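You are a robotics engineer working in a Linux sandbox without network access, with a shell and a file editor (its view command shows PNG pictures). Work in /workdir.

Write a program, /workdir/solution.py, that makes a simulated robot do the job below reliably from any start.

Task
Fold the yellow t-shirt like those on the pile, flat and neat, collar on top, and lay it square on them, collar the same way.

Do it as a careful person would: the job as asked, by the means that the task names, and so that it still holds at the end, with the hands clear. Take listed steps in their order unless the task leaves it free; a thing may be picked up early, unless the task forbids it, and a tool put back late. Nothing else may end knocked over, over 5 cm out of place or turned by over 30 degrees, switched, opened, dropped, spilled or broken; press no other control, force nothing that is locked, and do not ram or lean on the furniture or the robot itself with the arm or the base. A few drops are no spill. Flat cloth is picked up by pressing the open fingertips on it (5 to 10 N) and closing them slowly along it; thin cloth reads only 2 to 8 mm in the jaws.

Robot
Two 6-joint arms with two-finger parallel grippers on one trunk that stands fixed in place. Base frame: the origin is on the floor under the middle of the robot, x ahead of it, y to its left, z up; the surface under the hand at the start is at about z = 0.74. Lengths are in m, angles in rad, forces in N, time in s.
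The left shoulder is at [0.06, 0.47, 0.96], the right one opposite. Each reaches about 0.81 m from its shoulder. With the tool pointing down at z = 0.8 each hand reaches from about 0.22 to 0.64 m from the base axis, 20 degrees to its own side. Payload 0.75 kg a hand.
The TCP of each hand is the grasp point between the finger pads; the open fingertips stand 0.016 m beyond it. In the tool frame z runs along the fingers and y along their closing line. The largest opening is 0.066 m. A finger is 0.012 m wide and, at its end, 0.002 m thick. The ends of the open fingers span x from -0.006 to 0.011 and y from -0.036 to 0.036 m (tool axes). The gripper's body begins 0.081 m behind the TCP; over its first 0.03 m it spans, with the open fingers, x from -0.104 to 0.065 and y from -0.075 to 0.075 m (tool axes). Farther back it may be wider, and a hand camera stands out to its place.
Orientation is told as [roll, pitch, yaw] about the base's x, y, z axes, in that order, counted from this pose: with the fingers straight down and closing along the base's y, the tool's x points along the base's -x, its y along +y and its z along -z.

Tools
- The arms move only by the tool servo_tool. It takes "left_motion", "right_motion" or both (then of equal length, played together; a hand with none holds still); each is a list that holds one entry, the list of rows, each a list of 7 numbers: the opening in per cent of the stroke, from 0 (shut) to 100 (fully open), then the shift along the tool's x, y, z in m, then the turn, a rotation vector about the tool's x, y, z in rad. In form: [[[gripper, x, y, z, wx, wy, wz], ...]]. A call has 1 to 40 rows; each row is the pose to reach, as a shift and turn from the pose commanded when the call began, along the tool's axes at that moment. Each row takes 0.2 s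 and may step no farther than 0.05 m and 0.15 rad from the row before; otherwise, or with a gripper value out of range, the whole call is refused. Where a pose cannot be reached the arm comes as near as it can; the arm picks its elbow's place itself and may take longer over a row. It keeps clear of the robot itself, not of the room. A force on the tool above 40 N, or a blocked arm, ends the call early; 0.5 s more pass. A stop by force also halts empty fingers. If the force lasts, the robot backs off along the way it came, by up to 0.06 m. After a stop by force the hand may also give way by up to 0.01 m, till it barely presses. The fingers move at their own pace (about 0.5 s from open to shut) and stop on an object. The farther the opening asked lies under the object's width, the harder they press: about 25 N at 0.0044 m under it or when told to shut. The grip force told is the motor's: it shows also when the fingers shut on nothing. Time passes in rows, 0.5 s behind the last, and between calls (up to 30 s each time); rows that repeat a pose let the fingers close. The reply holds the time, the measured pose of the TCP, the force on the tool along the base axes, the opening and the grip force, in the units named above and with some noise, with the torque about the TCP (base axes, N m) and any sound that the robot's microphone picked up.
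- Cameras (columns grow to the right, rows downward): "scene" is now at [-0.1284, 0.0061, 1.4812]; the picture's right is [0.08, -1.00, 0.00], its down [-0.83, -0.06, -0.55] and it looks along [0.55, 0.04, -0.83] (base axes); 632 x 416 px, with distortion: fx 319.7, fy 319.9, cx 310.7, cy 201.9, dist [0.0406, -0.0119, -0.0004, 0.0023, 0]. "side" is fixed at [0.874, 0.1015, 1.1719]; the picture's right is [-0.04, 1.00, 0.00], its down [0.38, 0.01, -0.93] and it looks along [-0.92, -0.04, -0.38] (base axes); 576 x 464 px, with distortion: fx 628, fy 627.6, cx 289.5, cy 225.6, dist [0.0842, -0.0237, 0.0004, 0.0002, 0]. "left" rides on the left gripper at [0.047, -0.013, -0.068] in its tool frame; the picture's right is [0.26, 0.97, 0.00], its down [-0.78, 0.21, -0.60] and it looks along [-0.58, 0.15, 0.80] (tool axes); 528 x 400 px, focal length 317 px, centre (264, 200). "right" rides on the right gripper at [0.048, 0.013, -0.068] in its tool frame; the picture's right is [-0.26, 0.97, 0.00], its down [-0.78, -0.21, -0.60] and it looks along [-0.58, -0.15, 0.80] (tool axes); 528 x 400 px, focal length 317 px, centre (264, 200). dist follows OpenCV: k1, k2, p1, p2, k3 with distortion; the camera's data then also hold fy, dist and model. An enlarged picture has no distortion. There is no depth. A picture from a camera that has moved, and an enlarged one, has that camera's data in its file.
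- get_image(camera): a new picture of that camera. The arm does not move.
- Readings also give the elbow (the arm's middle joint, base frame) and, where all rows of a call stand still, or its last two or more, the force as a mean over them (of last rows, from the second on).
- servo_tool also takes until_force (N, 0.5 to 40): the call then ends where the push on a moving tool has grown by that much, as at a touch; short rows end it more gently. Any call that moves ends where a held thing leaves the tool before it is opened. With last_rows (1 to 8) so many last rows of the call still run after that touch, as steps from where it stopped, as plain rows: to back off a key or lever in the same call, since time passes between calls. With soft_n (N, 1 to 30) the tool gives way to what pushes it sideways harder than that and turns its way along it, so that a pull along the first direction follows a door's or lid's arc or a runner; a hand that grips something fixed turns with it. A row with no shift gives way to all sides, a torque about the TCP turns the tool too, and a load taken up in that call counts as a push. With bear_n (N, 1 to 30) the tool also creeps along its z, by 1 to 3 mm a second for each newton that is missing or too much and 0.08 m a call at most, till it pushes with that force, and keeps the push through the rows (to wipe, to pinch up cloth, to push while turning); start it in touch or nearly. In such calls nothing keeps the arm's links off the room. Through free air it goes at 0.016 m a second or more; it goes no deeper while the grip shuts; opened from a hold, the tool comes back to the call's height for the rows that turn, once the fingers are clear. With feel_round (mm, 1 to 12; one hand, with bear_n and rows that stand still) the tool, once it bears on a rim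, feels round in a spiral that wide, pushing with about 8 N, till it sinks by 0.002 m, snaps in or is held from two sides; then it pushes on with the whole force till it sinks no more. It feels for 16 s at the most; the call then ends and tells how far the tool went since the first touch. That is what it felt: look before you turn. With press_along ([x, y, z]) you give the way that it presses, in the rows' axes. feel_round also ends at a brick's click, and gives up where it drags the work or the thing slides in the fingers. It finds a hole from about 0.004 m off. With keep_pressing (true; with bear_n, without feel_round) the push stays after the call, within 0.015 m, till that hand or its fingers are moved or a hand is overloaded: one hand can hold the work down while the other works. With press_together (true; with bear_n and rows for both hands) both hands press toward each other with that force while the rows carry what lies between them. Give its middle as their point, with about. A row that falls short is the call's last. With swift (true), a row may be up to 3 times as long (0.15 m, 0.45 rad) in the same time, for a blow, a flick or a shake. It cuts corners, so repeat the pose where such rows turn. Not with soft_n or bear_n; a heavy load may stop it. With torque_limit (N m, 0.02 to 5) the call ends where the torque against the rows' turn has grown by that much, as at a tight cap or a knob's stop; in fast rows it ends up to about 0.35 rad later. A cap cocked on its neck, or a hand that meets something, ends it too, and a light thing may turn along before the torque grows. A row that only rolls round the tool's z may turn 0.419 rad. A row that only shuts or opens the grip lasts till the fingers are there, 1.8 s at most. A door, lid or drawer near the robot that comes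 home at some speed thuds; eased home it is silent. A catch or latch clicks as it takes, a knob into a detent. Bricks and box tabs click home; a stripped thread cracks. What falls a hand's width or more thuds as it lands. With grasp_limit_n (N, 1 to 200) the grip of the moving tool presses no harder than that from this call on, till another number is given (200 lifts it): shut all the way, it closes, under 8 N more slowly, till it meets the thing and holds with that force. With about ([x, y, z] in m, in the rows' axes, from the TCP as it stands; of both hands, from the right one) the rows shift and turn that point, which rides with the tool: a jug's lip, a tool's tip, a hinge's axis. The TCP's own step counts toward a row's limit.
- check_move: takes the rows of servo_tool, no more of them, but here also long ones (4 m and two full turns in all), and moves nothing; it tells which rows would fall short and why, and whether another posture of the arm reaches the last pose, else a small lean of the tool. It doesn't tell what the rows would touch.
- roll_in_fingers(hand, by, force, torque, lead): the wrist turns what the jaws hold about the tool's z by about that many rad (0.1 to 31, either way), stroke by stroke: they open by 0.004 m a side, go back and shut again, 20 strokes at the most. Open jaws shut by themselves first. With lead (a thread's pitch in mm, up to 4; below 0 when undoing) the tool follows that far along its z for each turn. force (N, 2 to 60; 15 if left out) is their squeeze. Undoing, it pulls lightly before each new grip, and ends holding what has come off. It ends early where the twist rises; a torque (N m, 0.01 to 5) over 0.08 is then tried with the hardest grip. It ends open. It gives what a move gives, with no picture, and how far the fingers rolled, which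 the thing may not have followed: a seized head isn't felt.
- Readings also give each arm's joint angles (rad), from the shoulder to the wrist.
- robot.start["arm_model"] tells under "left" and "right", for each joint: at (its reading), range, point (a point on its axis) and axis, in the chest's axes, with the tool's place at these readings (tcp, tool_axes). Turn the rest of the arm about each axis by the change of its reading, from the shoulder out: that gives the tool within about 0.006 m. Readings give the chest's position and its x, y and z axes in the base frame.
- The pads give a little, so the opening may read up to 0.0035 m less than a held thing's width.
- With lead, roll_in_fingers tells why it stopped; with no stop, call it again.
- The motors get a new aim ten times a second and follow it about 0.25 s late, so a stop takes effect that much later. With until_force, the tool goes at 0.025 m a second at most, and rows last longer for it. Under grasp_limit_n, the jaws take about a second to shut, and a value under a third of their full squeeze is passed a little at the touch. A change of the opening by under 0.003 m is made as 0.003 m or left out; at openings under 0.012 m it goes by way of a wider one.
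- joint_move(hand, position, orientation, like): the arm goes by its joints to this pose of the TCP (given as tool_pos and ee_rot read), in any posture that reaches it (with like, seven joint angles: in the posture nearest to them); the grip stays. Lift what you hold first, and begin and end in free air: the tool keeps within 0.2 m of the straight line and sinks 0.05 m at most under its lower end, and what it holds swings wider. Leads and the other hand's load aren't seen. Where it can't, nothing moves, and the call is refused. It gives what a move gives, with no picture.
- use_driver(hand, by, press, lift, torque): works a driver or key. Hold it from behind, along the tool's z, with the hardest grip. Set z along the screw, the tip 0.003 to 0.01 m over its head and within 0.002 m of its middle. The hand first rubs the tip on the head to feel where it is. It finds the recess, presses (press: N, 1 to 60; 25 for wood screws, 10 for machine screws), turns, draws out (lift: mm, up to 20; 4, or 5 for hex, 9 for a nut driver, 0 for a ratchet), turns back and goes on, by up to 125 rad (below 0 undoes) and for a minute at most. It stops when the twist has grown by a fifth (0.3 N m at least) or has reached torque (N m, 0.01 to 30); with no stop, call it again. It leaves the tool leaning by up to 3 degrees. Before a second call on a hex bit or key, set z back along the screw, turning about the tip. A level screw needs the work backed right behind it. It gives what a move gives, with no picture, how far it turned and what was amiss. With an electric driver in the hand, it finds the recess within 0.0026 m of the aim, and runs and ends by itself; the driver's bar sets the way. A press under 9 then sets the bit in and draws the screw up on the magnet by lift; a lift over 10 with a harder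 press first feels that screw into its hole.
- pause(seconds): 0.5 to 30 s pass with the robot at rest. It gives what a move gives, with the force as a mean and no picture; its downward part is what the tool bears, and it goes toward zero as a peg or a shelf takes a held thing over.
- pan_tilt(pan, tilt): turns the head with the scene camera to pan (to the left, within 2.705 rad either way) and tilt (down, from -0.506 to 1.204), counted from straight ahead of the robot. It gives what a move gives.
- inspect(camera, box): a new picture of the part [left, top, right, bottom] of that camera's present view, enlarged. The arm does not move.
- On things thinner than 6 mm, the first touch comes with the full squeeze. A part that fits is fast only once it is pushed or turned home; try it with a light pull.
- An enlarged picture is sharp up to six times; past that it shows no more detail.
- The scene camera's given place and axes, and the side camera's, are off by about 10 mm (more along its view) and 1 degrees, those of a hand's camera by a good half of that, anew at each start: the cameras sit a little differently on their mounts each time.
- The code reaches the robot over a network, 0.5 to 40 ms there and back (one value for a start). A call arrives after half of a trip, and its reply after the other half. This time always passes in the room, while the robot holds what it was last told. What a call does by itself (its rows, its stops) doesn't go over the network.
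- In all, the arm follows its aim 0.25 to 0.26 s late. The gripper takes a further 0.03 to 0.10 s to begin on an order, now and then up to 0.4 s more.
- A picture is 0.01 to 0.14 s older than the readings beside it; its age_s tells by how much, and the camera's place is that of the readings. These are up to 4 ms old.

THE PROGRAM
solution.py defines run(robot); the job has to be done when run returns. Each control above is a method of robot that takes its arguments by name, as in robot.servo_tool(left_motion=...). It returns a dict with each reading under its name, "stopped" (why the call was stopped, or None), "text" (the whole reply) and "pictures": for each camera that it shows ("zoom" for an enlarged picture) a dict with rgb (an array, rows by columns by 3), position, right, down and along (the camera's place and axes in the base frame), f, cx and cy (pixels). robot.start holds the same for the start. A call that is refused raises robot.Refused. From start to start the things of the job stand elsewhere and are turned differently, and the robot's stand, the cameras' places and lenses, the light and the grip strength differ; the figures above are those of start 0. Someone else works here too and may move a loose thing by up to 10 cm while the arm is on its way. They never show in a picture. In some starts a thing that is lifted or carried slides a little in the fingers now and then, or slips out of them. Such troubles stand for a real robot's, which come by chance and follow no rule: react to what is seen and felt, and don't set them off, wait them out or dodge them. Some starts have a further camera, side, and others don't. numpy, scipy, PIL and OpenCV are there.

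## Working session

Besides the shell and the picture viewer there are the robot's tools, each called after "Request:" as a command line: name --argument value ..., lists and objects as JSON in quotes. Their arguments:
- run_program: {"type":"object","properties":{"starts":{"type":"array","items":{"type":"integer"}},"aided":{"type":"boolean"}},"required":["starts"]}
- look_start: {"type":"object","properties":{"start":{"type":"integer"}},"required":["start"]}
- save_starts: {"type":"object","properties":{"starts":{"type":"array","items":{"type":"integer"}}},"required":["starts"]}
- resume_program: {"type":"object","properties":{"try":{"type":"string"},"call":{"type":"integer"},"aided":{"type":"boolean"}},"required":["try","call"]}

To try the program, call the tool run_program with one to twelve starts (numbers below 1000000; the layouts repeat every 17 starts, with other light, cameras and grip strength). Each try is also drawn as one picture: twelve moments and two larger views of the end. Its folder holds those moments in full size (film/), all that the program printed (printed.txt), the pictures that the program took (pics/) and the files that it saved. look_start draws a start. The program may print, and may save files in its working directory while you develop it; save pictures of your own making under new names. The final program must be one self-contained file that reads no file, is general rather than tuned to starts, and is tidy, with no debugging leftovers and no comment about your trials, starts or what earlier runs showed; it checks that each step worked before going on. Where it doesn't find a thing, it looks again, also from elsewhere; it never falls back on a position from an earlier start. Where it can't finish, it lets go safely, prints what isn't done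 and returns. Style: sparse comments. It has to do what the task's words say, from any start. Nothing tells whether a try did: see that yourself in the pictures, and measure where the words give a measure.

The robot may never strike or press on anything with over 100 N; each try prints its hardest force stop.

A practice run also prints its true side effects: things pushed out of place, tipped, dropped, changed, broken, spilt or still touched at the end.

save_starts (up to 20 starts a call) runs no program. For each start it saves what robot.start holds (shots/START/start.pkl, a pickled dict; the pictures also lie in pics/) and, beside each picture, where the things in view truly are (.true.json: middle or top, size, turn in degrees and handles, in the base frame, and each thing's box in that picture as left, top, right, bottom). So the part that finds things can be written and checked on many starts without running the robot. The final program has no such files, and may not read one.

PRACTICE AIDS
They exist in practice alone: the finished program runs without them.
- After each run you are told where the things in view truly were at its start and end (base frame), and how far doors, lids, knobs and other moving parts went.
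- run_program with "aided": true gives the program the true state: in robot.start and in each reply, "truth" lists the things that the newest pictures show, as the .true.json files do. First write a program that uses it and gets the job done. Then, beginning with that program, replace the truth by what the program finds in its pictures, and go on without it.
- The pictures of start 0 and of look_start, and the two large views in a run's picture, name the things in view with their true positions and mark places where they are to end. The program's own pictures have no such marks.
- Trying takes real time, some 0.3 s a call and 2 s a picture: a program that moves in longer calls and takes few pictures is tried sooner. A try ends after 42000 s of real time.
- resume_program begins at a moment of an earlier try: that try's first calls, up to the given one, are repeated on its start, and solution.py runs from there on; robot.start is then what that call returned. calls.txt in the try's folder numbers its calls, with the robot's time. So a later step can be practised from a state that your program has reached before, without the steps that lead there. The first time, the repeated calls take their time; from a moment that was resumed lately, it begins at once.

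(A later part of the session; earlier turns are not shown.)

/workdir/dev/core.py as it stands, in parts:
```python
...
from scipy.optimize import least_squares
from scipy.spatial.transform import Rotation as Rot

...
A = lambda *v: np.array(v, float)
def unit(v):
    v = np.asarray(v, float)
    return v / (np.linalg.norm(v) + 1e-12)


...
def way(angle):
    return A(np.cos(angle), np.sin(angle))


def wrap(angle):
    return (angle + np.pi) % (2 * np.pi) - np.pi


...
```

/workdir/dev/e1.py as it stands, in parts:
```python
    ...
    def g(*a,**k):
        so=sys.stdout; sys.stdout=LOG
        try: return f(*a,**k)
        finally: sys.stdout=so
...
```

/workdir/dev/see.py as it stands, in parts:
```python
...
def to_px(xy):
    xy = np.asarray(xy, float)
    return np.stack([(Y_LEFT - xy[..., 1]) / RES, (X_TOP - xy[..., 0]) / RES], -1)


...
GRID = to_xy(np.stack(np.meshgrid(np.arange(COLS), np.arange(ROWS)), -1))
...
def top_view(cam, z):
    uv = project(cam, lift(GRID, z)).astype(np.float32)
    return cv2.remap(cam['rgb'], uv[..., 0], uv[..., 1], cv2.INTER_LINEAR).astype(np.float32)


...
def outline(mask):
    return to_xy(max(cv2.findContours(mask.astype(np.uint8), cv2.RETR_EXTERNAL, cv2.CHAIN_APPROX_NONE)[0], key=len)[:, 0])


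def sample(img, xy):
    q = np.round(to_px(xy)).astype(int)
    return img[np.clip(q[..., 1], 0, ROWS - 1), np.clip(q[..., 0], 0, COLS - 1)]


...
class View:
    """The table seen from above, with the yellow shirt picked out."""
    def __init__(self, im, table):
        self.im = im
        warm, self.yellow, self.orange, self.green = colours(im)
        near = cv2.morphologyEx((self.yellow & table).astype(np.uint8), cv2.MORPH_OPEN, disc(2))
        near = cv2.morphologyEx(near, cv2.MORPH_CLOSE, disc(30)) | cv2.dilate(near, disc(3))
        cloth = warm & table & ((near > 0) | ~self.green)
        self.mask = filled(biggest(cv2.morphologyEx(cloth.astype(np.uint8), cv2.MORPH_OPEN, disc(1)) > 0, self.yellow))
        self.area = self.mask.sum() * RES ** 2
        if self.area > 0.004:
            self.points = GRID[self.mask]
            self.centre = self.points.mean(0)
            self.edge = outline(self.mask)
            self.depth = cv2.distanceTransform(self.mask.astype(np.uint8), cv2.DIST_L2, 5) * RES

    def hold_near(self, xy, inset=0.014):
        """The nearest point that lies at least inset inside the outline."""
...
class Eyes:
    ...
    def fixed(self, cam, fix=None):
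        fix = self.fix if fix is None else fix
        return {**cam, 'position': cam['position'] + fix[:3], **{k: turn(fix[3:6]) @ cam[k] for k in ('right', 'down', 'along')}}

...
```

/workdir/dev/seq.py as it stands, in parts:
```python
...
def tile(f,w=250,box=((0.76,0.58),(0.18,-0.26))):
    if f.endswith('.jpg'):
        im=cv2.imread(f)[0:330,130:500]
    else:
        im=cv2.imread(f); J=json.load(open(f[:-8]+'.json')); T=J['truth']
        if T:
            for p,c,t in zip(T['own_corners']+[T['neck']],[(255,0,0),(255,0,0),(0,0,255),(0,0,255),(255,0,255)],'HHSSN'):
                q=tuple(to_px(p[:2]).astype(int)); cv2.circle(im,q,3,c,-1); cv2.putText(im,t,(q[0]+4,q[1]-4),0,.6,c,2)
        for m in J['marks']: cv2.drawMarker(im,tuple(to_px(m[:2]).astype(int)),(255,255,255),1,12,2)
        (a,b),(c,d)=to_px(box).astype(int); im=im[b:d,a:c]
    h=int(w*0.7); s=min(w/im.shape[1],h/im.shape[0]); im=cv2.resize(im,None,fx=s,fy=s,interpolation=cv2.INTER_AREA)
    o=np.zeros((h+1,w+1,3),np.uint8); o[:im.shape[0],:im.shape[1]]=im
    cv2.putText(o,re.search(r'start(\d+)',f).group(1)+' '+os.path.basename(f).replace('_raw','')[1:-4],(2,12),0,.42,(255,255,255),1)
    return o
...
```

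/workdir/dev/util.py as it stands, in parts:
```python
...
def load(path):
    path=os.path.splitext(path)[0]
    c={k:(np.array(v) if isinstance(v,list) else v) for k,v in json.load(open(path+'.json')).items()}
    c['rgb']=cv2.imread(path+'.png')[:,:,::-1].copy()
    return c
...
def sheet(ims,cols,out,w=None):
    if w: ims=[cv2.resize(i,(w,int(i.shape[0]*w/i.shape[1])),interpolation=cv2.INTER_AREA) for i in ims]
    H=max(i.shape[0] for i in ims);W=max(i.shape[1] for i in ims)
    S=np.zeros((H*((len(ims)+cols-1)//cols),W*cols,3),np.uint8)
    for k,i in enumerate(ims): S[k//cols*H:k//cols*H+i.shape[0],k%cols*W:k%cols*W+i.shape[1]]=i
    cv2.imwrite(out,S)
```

View /workdir/start0/pics/000_scene.png

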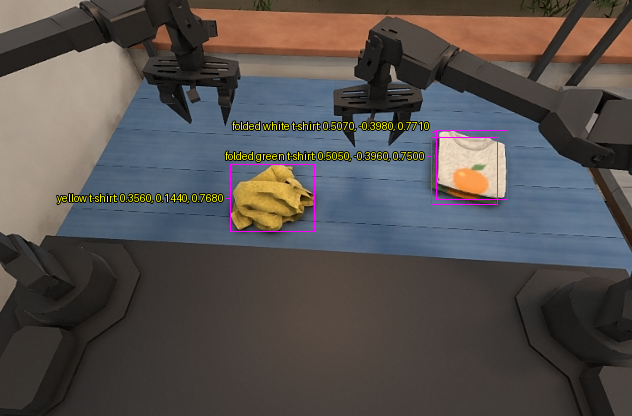

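View /workdir/dev/s.png

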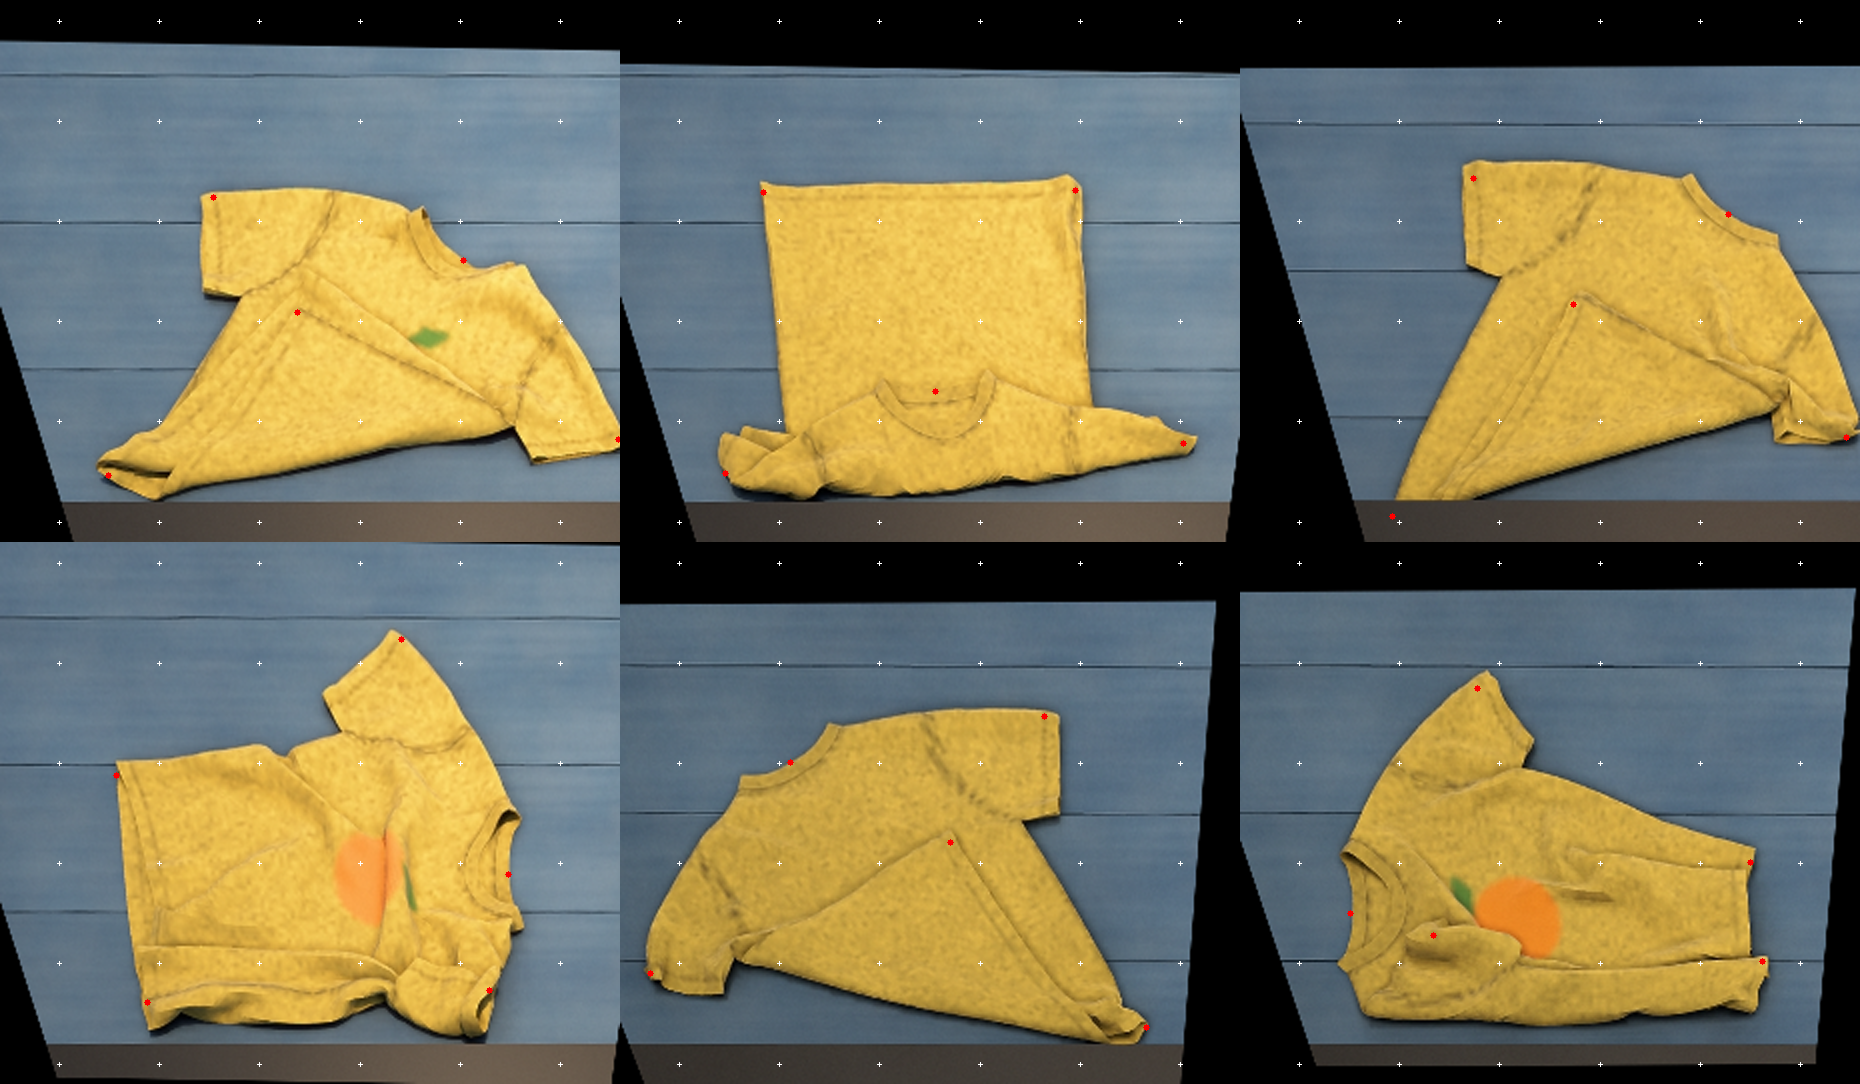

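```bash
cd /workdir/dev; cat > piles.py <<'E'
from util import *
for k in range(17):
    T=json.load(open(f'/workdir/shots/{k}/pics/000_scene.true.json'))['things']
    if k==0: print(json.dumps(T))
    o=[]
    for t in T:
        if 'folded' in t['name']:
            a=np.radians(t.get('yaw',t.get('turn',0)))+np.pi/2; c=np.array(t['centre'][:2]); u,v=way(a),way(a+np.pi/2)
            o.append((t['name'][7:12],c,round(np.degrees(a)),(c+0.1145*u+0.0945*v).round(2),(c-0.1145*u+0.0945*v).round(2)))
    print(k,*o)
E
python3 piles.py
cat > tm.py <<'E'
from util import *
exec(open('/workdir/dev/see.py').read())
ims=[]
for k,n in ((10,'07_apex'),(2,'09_apex'),(8,'05_apex'),(7,'07_apex'),(0,'07_apex')):
    f=glob.glob(f'/workdir/runs/006_start{k}/v{n[:2]}*_raw.png')[0]
    im=cv2.imread(f); T=json.load(open(f[:-8]+'.json'))['truth']
    S=np.array(T['own_corners'])[2:,:2]; N=np.array(T['neck'][:2])
    u=unit(S[0]-S[1]); v=A(-u[1],u[0]); m=S.mean(0)
    if (N-m)@v<0: v=-v
    print(k,np.linalg.norm(S[0]-S[1]),(N-m)@v,(N-m)@u)
    U,V=np.meshgrid(np.arange(-0.3,0.3,0.001),np.arange(0.05,-0.45,-0.001))
    q=to_px(N+U[...,None]*u+V[...,None]*v).astype(np.float32)
    o=cv2.remap(im,q[...,0],q[...,1],cv2.INTER_CUBIC)
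    for a in range(0,600,50):
        for b in range(0,500,50): cv2.drawMarker(o,(a,b),(255,255,255) if (a,b)!=(300,50) else (0,0,255),0,5)
    ims.append(o)
sheet(ims,3,'s.png')
E
python3 tm.py
```

```text
[{"name": "yellow t-shirt", "centre": [0.356, 0.144, 0.768], "corners": [[0.345, 0.032, 0.751], [0.475, 0.1, 0.747], [0.356, 0.243, 0.778], [0.261, 0.218, 0.753]], "top_z": 0.813, "own_corners": [[0.292, 0.159, 0.742], [0.325, 0.073, 0.742], [0.356, 0.047, 0.741], [0.308, 0.224, 0.741]], "lies_open": 0.2, "neck": [0.456, 0.128, 0.742], "box": [230, 164, 314, 231]}, {"name": "folded white t-shirt", "centre": [0.507, -0.398, 0.771], "size": [0.189, 0.229, 0.021], "yaw": -103.0, "tilt": 0, "foot_top_z": [0.761, 0.782], "box": [436, 130, 507, 199]}, {"name": "folded green t-shirt", "centre": [0.505, -0.396, 0.75], "size": [0.189, 0.229, 0.021], "yaw": -106.0, "tilt": 0, "foot_top_z": [0.738, 0.762], "box": [431, 137, 497, 204]}]
0 ('white', array([ 0.507, -0.398]), -13, array([ 0.64, -0.33]), array([ 0.42, -0.28])) ('green', array([ 0.505, -0.396]), -16, array([ 0.64, -0.34]), array([ 0.42, -0.27]))
1
2 ('white', array([ 0.43 , -0.359]), 22, array([ 0.5 , -0.23]), array([ 0.29, -0.31])) ('green', array([ 0.428, -0.356]), 20, array([ 0.5 , -0.23]), array([ 0.29, -0.31]))
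3 ('white', array([ 0.476, -0.321]), 15, array([ 0.56, -0.2 ]), array([ 0.34, -0.26])) ('green', array([ 0.475, -0.312]), 12, array([ 0.57, -0.2 ]), array([ 0.34, -0.24]))
4 ('white', array([ 0.412, -0.398]), 15, array([ 0.5 , -0.28]), array([ 0.28, -0.34])) ('green', array([ 0.411, -0.389]), 13, array([ 0.5 , -0.27]), array([ 0.28, -0.32]))
5 ('white', array([ 0.395, -0.503]), -15, array([ 0.53, -0.44]), array([ 0.31, -0.38])) ('green', array([ 0.393, -0.5  ]), -17, array([ 0.53, -0.44]), array([ 0.31, -0.38]))
6 ('white', array([ 0.399, -0.386]), -24, array([ 0.54, -0.35]), array([ 0.33, -0.25])) ('green', array([ 0.397, -0.377]), -26, array([ 0.54, -0.34]), array([ 0.34, -0.24]))
7 ('white', array([ 0.394, -0.471]), -23, array([ 0.54, -0.43]), array([ 0.33, -0.34])) ('green', array([ 0.392, -0.462]), -25, array([ 0.54, -0.42]), array([ 0.33, -0.33]))
8 ('white', array([ 0.512, -0.364]), 17, array([ 0.59, -0.24]), array([ 0.37, -0.31])) ('green', array([ 0.51 , -0.357]), 15, array([ 0.6 , -0.24]), array([ 0.37, -0.3 ]))
9 ('white', array([ 0.387, -0.295]), 25, array([ 0.45, -0.16]), array([ 0.24, -0.26])) ('green', array([ 0.384, -0.294]), 22, array([ 0.45, -0.16]), array([ 0.24, -0.25]))
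10 ('white', array([ 0.506, -0.365]), 8, array([ 0.61, -0.26]), array([ 0.38, -0.29])) ('green', array([ 0.506, -0.356]), 6, array([ 0.61, -0.25]), array([ 0.38, -0.27]))
11 ('white', array([ 0.467, -0.392]), -29, array([ 0.61, -0.36]), array([ 0.41, -0.25])) ('green', array([ 0.465, -0.384]), -31, array([ 0.61, -0.36]), array([ 0.42, -0.24]))
12 ('white', array([ 0.461, -0.359]), 2, array([ 0.57, -0.26]), array([ 0.34, -0.27])) ('green', array([ 0.459, -0.355]), 0, array([ 0.57, -0.26]), array([ 0.34, -0.26]))
13 ('white', array([ 0.503, -0.381]), -23, array([ 0.65, -0.34]), array([ 0.43, -0.25])) ('green', array([ 0.501, -0.372]), -25, array([ 0.64, -0.33]), array([ 0.44, -0.24]))
14 ('white', array([ 0.407, -0.255]), 33, array([ 0.45, -0.11]), array([ 0.26, -0.24])) ('green', array([ 0.402, -0.256]), 31, array([ 0.45, -0.12]), array([ 0.26, -0.23]))
15 ('white', array([ 0.45 , -0.369]), -9, array([ 0.58, -0.29]), array([ 0.35, -0.26])) ('green', array([ 0.448, -0.371]), -12, array([ 0.58, -0.3 ]), array([ 0.36, -0.25]))
16 ('white', array([ 0.46 , -0.297]), -11, array([ 0.59, -0.23]), array([ 0.37, -0.18])) ('green', array([ 0.459, -0.297]), -13, array([ 0.59, -0.23]), array([ 0.37, -0.18]))
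10 0.47128123238677777 0.07370333807695426 0.011415689041428319
2 0.4541035124286092 0.1158700572882184 -0.002937656202795331
8 0.47040939616466004 0.10024034465373262 0.002668951790150578
7 0.36142495763297816 0.1593470477994066 0.019710869018665318
0 0.39761539205619295 0.14464983285085467 0.020758753722523785
```

View /workdir/dev/s.png

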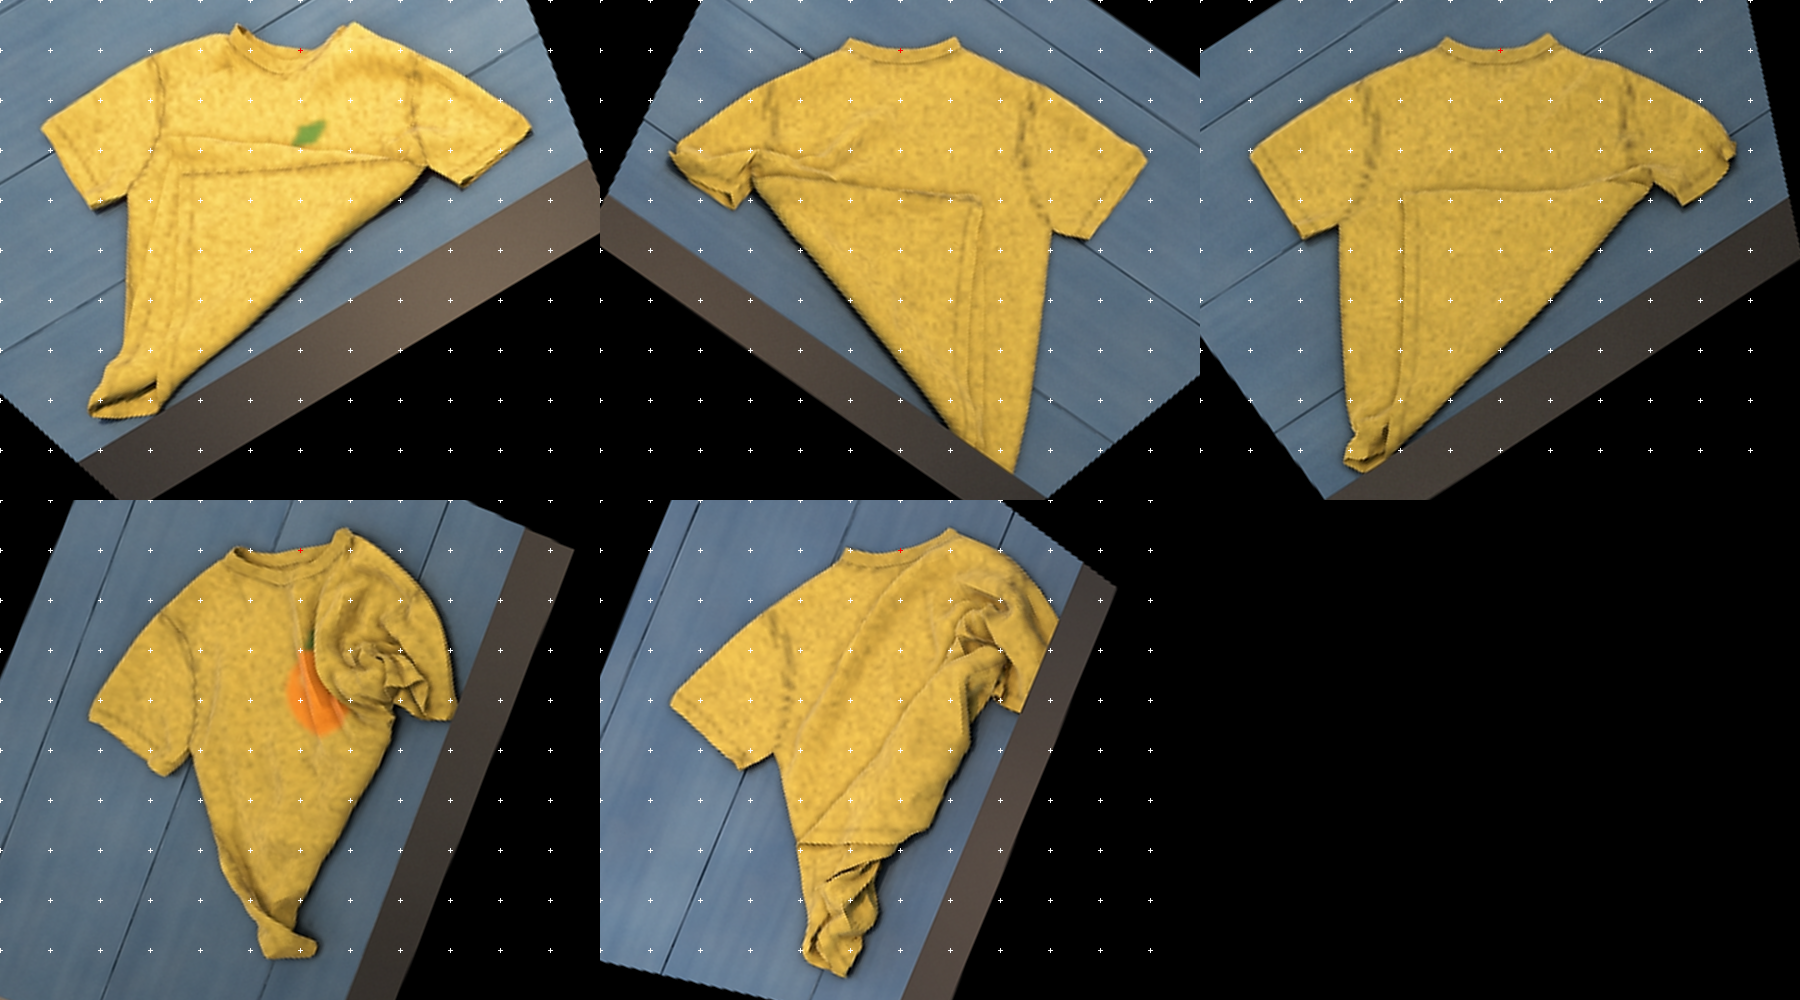

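```bash
cd /workdir/runs; for d in 002_start0 003_start0 004_start0 005_start0; do echo $d; grep -h "real=" $d/printed.txt $d/log.txt 2>/dev/null | cut -c1-70 | head -14; done; cat 006_start10/log.txt | cut -c1-170; cat 006_start10/calls.txt | cut -c1-100 | tail -50
```

```text
002_start0
003_start0
004_start0
press 0.760 t=4.1 real=15  
press 0.755 t=4.8 real=17  
press 0.750 t=5.5 real=20  
press 0.745 t=6.3 real=24  
press 0.740 t=7.3 real=29 stopped in row 1 (left hand): the force on t
press 0.735 t=8.3 real=33 stopped in row 1 (left hand): the force on t
down t=13.3 real=89  
shut t=18.8 real=424  
up t=22.2 real=589  
stretch 0.215 t=23.0 real=622  
stretch 0.235 t=23.8 real=651  
laid t=27.6 real=743  
away t=34.2 real=889 stopped in row 3 (right hand): the force on the t
pause t=35.8 real=898  
005_start0
park t=2.7 real=8  
pose t=4.9 real=16  
pose t=7.4 real=24  
pose t=9.4 real=32  
pose t=11.8 real=41  
pose t=14.1 real=50  
pose t=16.5 real=60  
pose t=20.8 real=74  
low t=24.7 real=88  
bear t=25.8 real=91  
shut t=27.2 real=95  
up t=28.3 real=99  
low t=31.6 real=107  
bear t=32.7 real=111  
layout 10
calibration [0.7 2.4 0.3 0.8 0.6 1.4 1.3 2.8] [ -0.  -2.   5.  -2.  13. -18.   0.   1.  -0.  -1.]
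left edge 0.62
tips [(np.float32(0.18), array([0.3  , 0.136])), (np.float32(0.15), array([0.54, 0.11])), (np.float32(0.14), array([ 0.454, -0.002])), (np.float32(0.14), array([0.532, 0.
     truth [[0.343, 0.097, 0.742], [0.405, 0.028, 0.742], [0.444, 0.016, 0.741], [0.335, 0.163, 0.741]] neck [0.508, 0.127, 0.742] open 0.21 top 0.813
v01_one area 0.0328
down t=16.3 real=66  
     l [0.5247, 0.1114, 0.7584] err [ 2 -4 10] rerr 0.01 F [-1.6, 1.0, 8.6] w 0.0394 0.0
shut t=22.4 real=263  
     l [0.518, 0.1176, 0.7906] err [ -4   3 -18] rerr 0.04 F [2.8, -0.6, -4.2] w 0.0027 8.3
hang t=25.1 real=335  
     l [0.3509, -0.0881, 1.2915] err [  1  -8 -18] rerr 0.03 F [6.5, -12.2, 7.0] w 0.0027 8.6
     truth [[0.347, -0.095, 0.829], [0.323, -0.132, 0.87], [0.387, -0.114, 1.099], [0.378, -0.048, 0.987]] neck [0.377, -0.101, 1.231] open 0.1 top 1.291
dragged t=28.3 real=416  
     l [0.5164, 0.4573, 0.7773] err [-4 -3  2] rerr 0.01 F [-5.4, -0.4, 1.1] w 0.0025 7.9
length 0.43254132750524543
     truth [[0.354, 0.135, 0.742], [0.369, 0.145, 0.75], [0.491, 0.297, 0.789], [0.477, 0.291, 0.741]] neck [0.534, 0.467, 0.742] open 0.33 top 0.793
v03_one area 0.0498
down t=34.0 real=500  
     l [0.3734, 0.1155, 0.7585] err [ 3 -3  9] rerr 0.01 F [-1.1, 0.2, 8.8] w 0.0398 0.6
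shut t=40.1 real=685  
     l [0.3683, 0.1212, 0.798] err [ -2   2 -10] rerr 0.02 F [1.5, -2.6, -4.6] w 0.0032 8.4
hang t=42.9 real=754  
     l [0.3508, -0.0867, 1.295] err [  1  -7 -15] rerr 0.04 F [0.3, 0.0, -4.0] w 0.0032 7.4
     truth [[0.366, -0.107, 1.277], [0.333, -0.082, 1.019], [0.37, -0.014, 0.811], [0.36, -0.119, 0.949]] neck [0.439, -0.119, 0.874] open 0.12 top 1.303
dragged t=46.0 real=839  
     l [0.5181, 0.4571, 0.7769] err [-2 -3  2] rerr 0.01 F [-2.7, 0.7, 1.8] w 0.0032 7.4
length 0.5023544565344276
hold left [0.538 0.484] slack 0.10758767709393635
hold right [0.322 0.082] slack 0.00038113613681667324
     truth [[0.532, 0.464, 0.758], [0.448, 0.23, 0.763], [0.319, 0.069, 0.748], [0.478, 0.158, 0.775]] neck [0.463, 0.141, 0.742] open 0.43 top 0.786
v05_ends area 0.0660
down t=52.7 real=905  
     l [0.5386, 0.4806, 0.7582] err [ 3 -5  7] rerr 0.01 F [0.9, -0.2, 6.1] w 0.0391 0.2
     r [0.3209, 0.0799, 0.7579] err [1 5 9] rerr 0.01 F [0.8, 4.1, 10.8] w 0.0396 0.3
shut t=54.4 real=953  
     l [0.5301, 0.4831, 0.7969] err [ -5  -2 -11] rerr 0.02 F [2.0, 0.6, -3.6] w 0.0032 33.1
     r [0.3208, 0.0712, 0.7906] err [  1  -4 -17] rerr 0.03 F [0.7, 2.3, -4.3] w 0.0025 32.8
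   span 0.463 got 0.464 [4.9, -0.7, 0.1] [-0.6, -0.3, -2.7]
   span 0.503 got 0.499 [13.5, -2.7, 5.7] [6.2, 6.8, -0.1]
   span 0.543 got 0.531 [13.8, -3.6, 6.3] [3.2, 5.3, -0.7]
   span 0.560 got 0.541 [10.4, -3.7, 3.9] [7.9, 7.8, 2.5]
stretched t=58.7 real=1065  
     l [0.5541, 0.412, 1.1197] err [  4  -8 -10] rerr 0.03 F [10.4, -3.7, 3.9] w 0.003 32.8
     r [0.5477, -0.1292, 1.1165] err [ -2  11 -14] rerr 0.03 F [7.9, 7.8, 2.5] w 0.0025 32.7
     truth [[0.553, 0.399, 1.115], [0.603, 0.194, 0.962], [0.551, -0.133, 1.108], [0.584, 0.246, 0.825]] neck [0.553, 0.017, 0.916] open 0.18 top 1.119
laid t=61.7 real=1140  
     l [0.2832, 0.4103, 0.7796] err [ 3 -4  5] rerr 0.02 F [0.9, -1.6, 2.4] w 0.0027 33.1
     r [0.2818, -0.1295, 0.7831] err [2 5 8] rerr 0.02 F [0.0, 2.1, 1.6] w 0.0024 33.1
hold left [0.522 0.176] slack 0.03845837282331366
hold right [ 0.284 -0.148] slack 0.023999999999999855
     truth [[0.247, 0.352, 0.767], [0.41, 0.163, 0.748], [0.283, -0.158, 0.746], [0.524, 0.247, 0.746]] neck [0.461, -0.003, 0.742] open 0.63 top 0.769
v07_apex area 0.0962
down t=67.7 real=1187  
     l [0.5241, 0.174, 0.7587] err [ 2 -4 11] rerr 0.02 F [-3.3, 0.9, 9.1] w 0.0394 0.2
     r [0.2858, -0.1441, 0.7569] err [2 6 6] rerr 0.02 F [0.0, 1.2, 3.2] w 0.0394 0.2
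shut t=70.2 real=1268  
     l [0.5175, 0.1772, 0.7948] err [ -5  -1 -14] rerr 0.02 F [6.1, -5.1, -4.4] w 0.0032 33.1
     r [0.2809, -0.1502, 0.8018] err [-3  0 -5] rerr 0.01 F [0.6, 1.8, -3.7] w 0.0027 32.7
   span 0.406 got 0.401 [6.8, -2.3, 4.6] [-0.2, -0.4, -3.1]
   span 0.446 got 0.434 [10.8, -3.4, 7.1] [4.3, 3.0, -1.6]
   span 0.486 got 0.457 [0.5, -3.8, -3.3] [1.8, 5.2, -3.3]
stretched t=73.8 real=1362  
     l [0.5531, 0.3696, 1.2085] err [  3 -14 -12] rerr 0.04 F [0.5, -3.8, -3.3] w 0.0032 32.8
     r [0.5474, -0.0872, 1.2018] err [ -3  16 -18] rerr 0.04 F [1.8, 5.2, -3.3] w 0.0025 32.3
     truth [[0.531, 0.289, 0.845], [0.554, 0.009, 0.881], [0.554, -0.094, 1.196], [0.559, 0.404, 1.159]] neck [0.597, 0.178, 1.178] open 0.18 top 1.21
laid t=77.0 real=1447  
     l [0.2834, 0.3668, 0.782] err [ 3 -6  7] rerr 0.02 F [0.6, -2.6, 2.3] w 0.003 33.2
     r [0.2779, -0.0846, 0.7824] err [-2  8  7] rerr 0.02 F [0.1, 4.0, 1.5] w 0.0025 32.7
     truth [[0.529, 0.317, 0.742], [0.531, 0.005, 0.751], [0.278, -0.103, 0.753], [0.248, 0.355, 0.743]] neck [0.33, 0.145, 0.746] open 0.69 top 0.768
v09_open area 0.1039
canonical (0, array([0.531, 0.005]), array([ 0.278, -0.103]), 1, 2)
hold left [0.528 0.012] slack 0.000474343364054608
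hold right [ 0.28  -0.088] slack 0.01999999999999985
     truth [[0.529, 0.317, 0.742], [0.531, 0.005, 0.751], [0.278, -0.103, 0.753], [0.248, 0.355, 0.743]] neck [0.33, 0.145, 0.746] open 0.69 top 0.768
v10_canon area 0.1039
down t=83.5 real=1502  
     l [0.5277, 0.0129, 0.7626] err [ 7 -2 16] rerr 0.02 F [0.5, 1.3, 9.3] w 0.04 0.1
     r [0.2799, -0.0838, 0.7562] err [2 3 5] rerr 0.01 F [0.3, -0.1, 2.9] w 0.0396 0.0
shut t=85.0 real=1538  
     l [0.5174, 0.0177, 0.7917] err [ -3   3 -21] rerr 0.03 F [2.7, -3.6, -4.4] w 0.0018 32.8
     r [0.2762, -0.0892, 0.7968] err [-1 -2 -9] rerr 0.01 F [-0.4, 0.4, -4.6] w 0.0036 33.5
   span 0.263 got 0.262 [6.7, -2.6, 1.9] [-3.1, -2.9, -4.6]
   span 0.303 got 0.298 [9.5, -3.8, 4.8] [8.8, 9.5, 4.3]
   span 0.343 got 0.334 [5.5, -3.2, -0.1] [4.9, 4.9, 0.2]
   span 0.383 got 0.360 [6.0, -4.7, 2.6] [10.7, 12.3, 5.1]
stretched t=89.4 real=1628  
     l [0.554, 0.3204, 1.2093] err [  4 -11 -11] rerr 0.03 F [6.0, -4.7, 2.6] w 0.0019 33.0
     r [0.5483, -0.0398, 1.2059] err [ -2  12 -14] rerr 0.03 F [10.7, 12.3, 5.1] w 0.0034 32.9
     truth [[0.572, 0.341, 0.892], [0.564, 0.321, 1.202], [0.564, -0.051, 1.207], [0.532, 0.088, 0.777]] neck [0.523, -0.02, 0.973] open 0.15 top 1.212
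laid t=92.6 real=1719  
     l [0.2867, 0.3176, 0.7821] err [ 7 -7  7] rerr 0.02 F [1.2, -3.4, 2.0] w 0.0019 33.1
     r [0.2794, -0.0376, 0.7858] err [-1  7 11] rerr 0.02 F [0.6, 3.8, 2.5] w 0.0032 33.0
     truth [[0.488, 0.343, 0.742], [0.261, 0.313, 0.75], [0.273, -0.029, 0.775], [0.624, 0.059, 0.744]] neck [0.389, -0.048, 0.742] open 0.76 top 0.781
v12_end area 0.1159
39 42.9 s servo_tool
40 42.9 s get_image
41 46.0 s servo_tool
42 47.2 s servo_tool
43 48.9 s servo_tool
44 48.9 s get_image
45 49.0 s inspect
46 49.1 s check_move
47 51.6 s servo_tool
48 52.7 s servo_tool
49 54.4 s servo_tool
50 56.4 s servo_tool
51 57.2 s servo_tool
52 58.0 s servo_tool
53 58.7 s servo_tool
54 58.7 s get_image
55 61.7 s servo_tool
56 62.8 s servo_tool
57 64.5 s servo_tool
58 64.5 s get_image
59 64.6 s inspect
60 64.7 s check_move
61 66.6 s servo_tool
62 67.7 s servo_tool
63 70.2 s servo_tool
64 72.4 s servo_tool
65 73.1 s servo_tool
66 73.8 s servo_tool
67 73.8 s get_image
68 77.0 s servo_tool
69 78.1 s servo_tool
70 79.8 s servo_tool
71 79.8 s get_image
72 79.9 s inspect
73 80.0 s check_move
74 80.1 s check_move
75 82.4 s servo_tool
76 83.5 s servo_tool
77 85.0 s servo_tool
78 87.1 s servo_tool
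79 88.0 s servo_tool
80 88.7 s servo_tool
81 89.4 s servo_tool
82 89.4 s get_image
83 92.6 s servo_tool
84 93.7 s servo_tool
85 95.9 s servo_tool
86 95.9 s get_image
87 96.0 s inspect
88 96.1 s check_move
```

```bash
cd /workdir/dev; cat > shape.py <<'E'


# Half the outline of the shirt lying flat: along it from the back of the neck, and across it.
NECK, COLLAR, SHOULDER, CUFF_TOP, CUFF_LOW, ARMPIT, HEM = HALF = A(
    [0, 0], [0.013, 0.053], [-0.033, 0.137], [-0.104, 0.249], [-0.188, 0.195], [-0.175, 0.16], [-0.415, 0.158])
SHAPE = np.vstack([HALF, HALF[:0:-1] * (1, -1)])


def traced(corners, gap=0.012):
    """Points along a polygon that runs anticlockwise, and their outward normals."""
    points, normals = [], []
    for a, b in zip(corners, np.roll(corners, -1, 0)):
        n = max(1, round(np.linalg.norm(b - a) / gap))
        points += [a + (b - a) * (k + 0.5) / n for k in range(n)]
        normals += [unit(A(b[1] - a[1], a[0] - b[0]))] * n
    return np.array(points), np.array(normals)


RIM, RIM_OUT = traced(SHAPE)
TOP, BOTTOM, WHOLE = RIM[:, 0] > -0.24, RIM[:, 0] < -0.29, np.ones(len(RIM), bool)
SLEEVE = {s: RIM[:, 1] * s > 0.165 for s in (1, -1)}
YOKE = (RIM[:, 0] > -0.04) & (abs(RIM[:, 1]) < 0.11)


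def spin(angle):
    return A([np.cos(angle), -np.sin(angle)], [np.sin(angle), np.cos(angle)])


class Frame:
    """A place and direction on the table."""

    def __init__(self, origin, angle):
        self.origin, self.angle = np.asarray(origin, float), float(wrap(angle))

    def __call__(self, local):
        return self.origin + np.asarray(local, float) @ spin(self.angle).T

    def local(self, xy):
        return (np.asarray(xy, float) - self.origin) @ spin(self.angle)


class Match:
    """The pose in which a part of the flat shirt's outline best fits the outline that is seen."""

    def __init__(self, view, part):
        self.view = view
        self.tree = cKDTree(np.c_[view.edge, 0.02 * view.normal])
        guesses = []
        edge, normal = view.edge[::3], view.normal[::3]
        for angle in np.arange(0, 2 * np.pi, 0.1):
            i, j = np.nonzero(RIM_OUT[part] @ spin(angle).T @ normal.T > 0.93)
            cell = np.floor((edge[j] - (RIM[part] @ spin(angle).T)[i] - view.centre) / 0.008 + 80).astype(int).clip(0, 159)
            votes = cv2.GaussianBlur(np.bincount(cell @ (160, 1), minlength=160 * 160).reshape(160, 160).astype(np.float32), (0, 0), 1)
            guesses.append((votes.max(), Frame(view.centre + (np.array(divmod(votes.argmax(), 160)) - 79.5) * 0.008, angle)))
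        guesses.sort(key=lambda g: -g[0])
        self.frame = max((self.refined(f, part) for _, f in guesses[:14]), key=lambda f: self.near(f)[0][part].sum())
        self.fit = self.near(self.frame)[0]
        self.score = self.fit[part].mean()

    def near(self, frame):
        gap, j = self.tree.query(np.c_[frame(RIM), 0.02 * RIM_OUT @ spin(frame.angle).T])
        return np.exp(-(gap / 0.014) ** 4), self.view.edge[j]

    def refined(self, frame, part):
        for _ in range(8):
            weight, seen = self.near(frame)
            weight = np.sqrt(weight * part)
            miss = ((frame.local(seen) - RIM) * RIM_OUT).sum(1)
            rate = np.c_[RIM_OUT, RIM[:, 0] * RIM_OUT[:, 1] - RIM[:, 1] * RIM_OUT[:, 0]] * weight[:, None]
            move = np.linalg.solve(rate.T @ rate + np.diag([0.3, 0.3, 0.01]), rate.T @ (miss * weight))
            frame = Frame(frame(move[:2]), frame.angle + move[2])
        return frame
E
python3 - <<'E'
import re
s=open('/workdir/dev/see.py').read()
s=s.replace("""            self.edge = outline(self.mask)
""","""            self.edge = outline(self.mask)
            slope = sample(np.dstack(np.gradient(cv2.GaussianBlur(self.mask.astype(np.float32), (0, 0), 3))), self.edge)
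            self.normal = slope / (np.linalg.norm(slope, axis=1, keepdims=True) + 1e-9)
""")
open('/workdir/dev/see.py','w').write(s)
s=open('/workdir/dev/core.py').read()
s=s.replace("from scipy.spatial.transform","from scipy.spatial import cKDTree\nfrom scipy.spatial.transform")
open('/workdir/dev/core.py','w').write(s)
E
cat > mt.py <<'E'
from util import *
import re
exec(open('see.py').read()); exec(open('shape.py').read())
fs=[f for f in sorted(glob.glob(f'/workdir/runs/{sys.argv[1]}_start*/v*_raw.png')) if re.search(sys.argv[2],os.path.basename(f))]
ims=[]
for f in fs:
    im=cv2.imread(f); v=View(im[:,:,::-1].astype(np.float32),(GRID[...,0]>0.2)&(GRID[...,0]<0.8)&(GRID[...,1]<0.6))
    t=time.time(); ms=[Match(v,p) for p in (TOP,BOTTOM)]; t=time.time()-t
    for m,p,c in zip(ms,(TOP,BOTTOM),((0,0,255),(255,0,0))):
        for q,w in zip(to_px(m.frame(RIM[p])).astype(int),m.fit[p]): cv2.circle(im,tuple(q),3 if w>0.5 else 1,c,-1)
    (a,b),(c,d)=to_px(((0.76,0.58),(0.16,-0.26))).astype(int); im=im[b:d,a:c].copy()
    m=ms[0]
    cv2.putText(im,re.search(r'start(\d+)',f).group(1)+'/'+os.path.basename(f)[1:3]+' T%.2f (%.1f %.1f %.1f) B%.2f A%.3f'%(m.score,m.fit[SLEEVE[1]].mean(),m.fit[YOKE].mean(),m.fit[SLEEVE[-1]].mean(),ms[1].score,v.area),(2,16),0,.55,(255,255,255),2)
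    ims.append(im)
print(len(ims),t); sheet(ims,6,'s.png',316)
E
python3 mt.py 006 'apex|open|end_|ends'
```

```text
34 0.060576438903808594
```

View /workdir/dev/s.png

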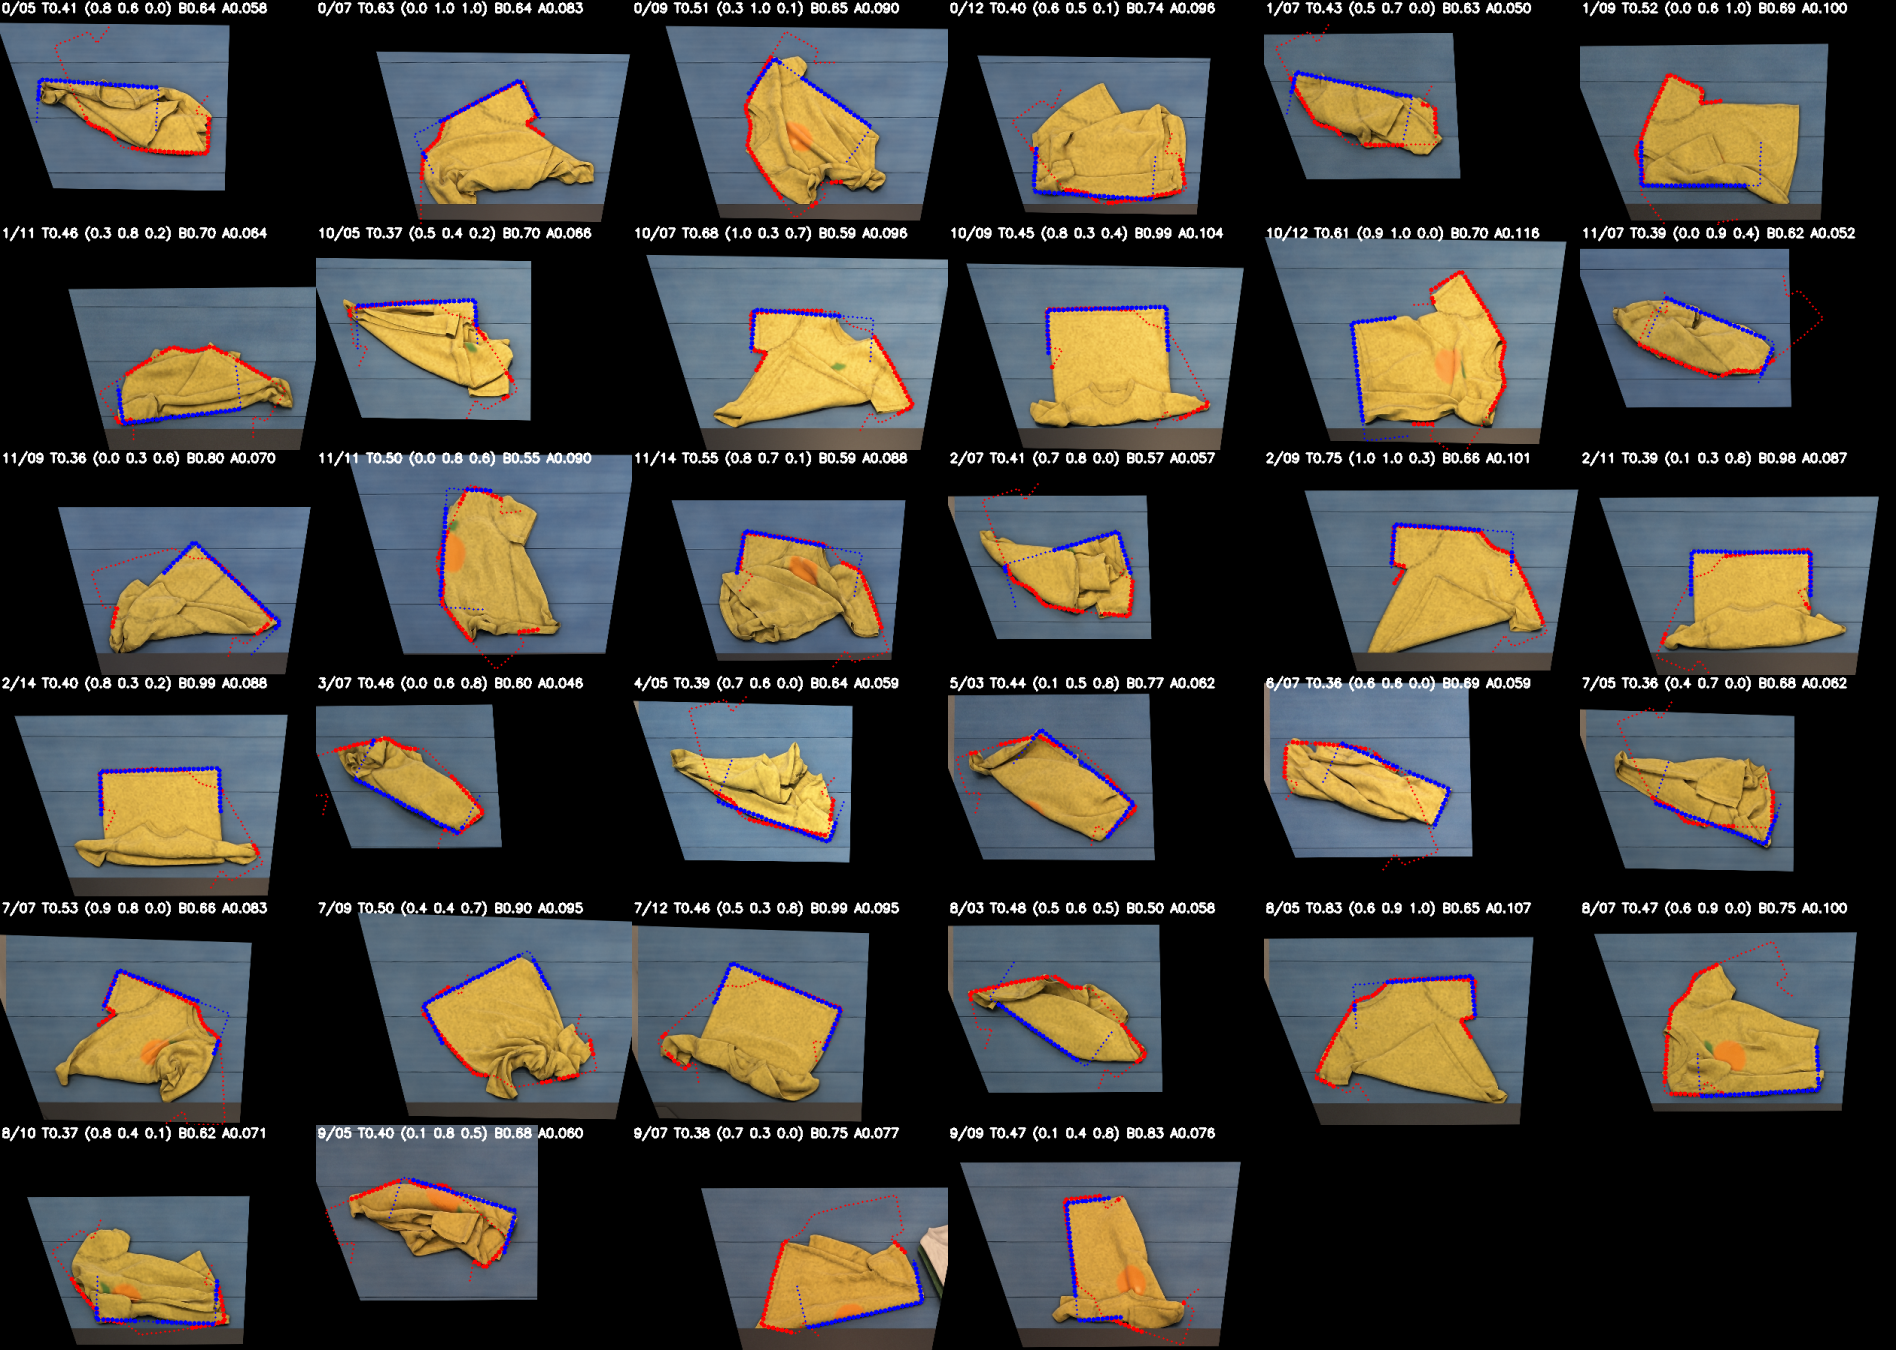

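```bash
cd /workdir/dev; ls ../runs/006_start10/pics | head -30; cat > pt.py <<'E'
from util import *
exec(open('see.py').read()); exec(open('shape.py').read())
ims=[]
for k in range(12):
    d=f'/workdir/runs/006_start{k}'
    f=sorted(glob.glob(d+'/pics/*_scene.png'))[1:]; c=load(f[1])
    e=Eyes.__new__(Eyes); e.fix=np.array(json.load(open(d+'/v01_one.json'))['fix'])
    im=top_view(e.fixed(c),0.782)
    (a,b),(cc,dd)=to_px(((0.7,-0.05),(0.2,-0.68))).astype(int)
    ims.append(im[b:dd,a:cc,::-1].astype(np.uint8))
sheet(ims,4,'s.png',450)
E
python3 pt.py
```

```text
000_left.json
000_left.png
000_right.json
000_right.png
000_scene.json
000_scene.png
000_side.json
000_side.png
003_scene.json
003_scene.png
006_zoom.json
006_zoom.png
007_zoom.json
007_zoom.png
010_zoom.json
010_zoom.png
011_zoom.json
011_zoom.png
015_zoom.json
015_zoom.png
016_zoom.json
016_zoom.png
019_zoom.json
019_zoom.png
020_zoom.json
020_zoom.png
022_scene.json
022_scene.png
023_scene.json
023_scene.png
```

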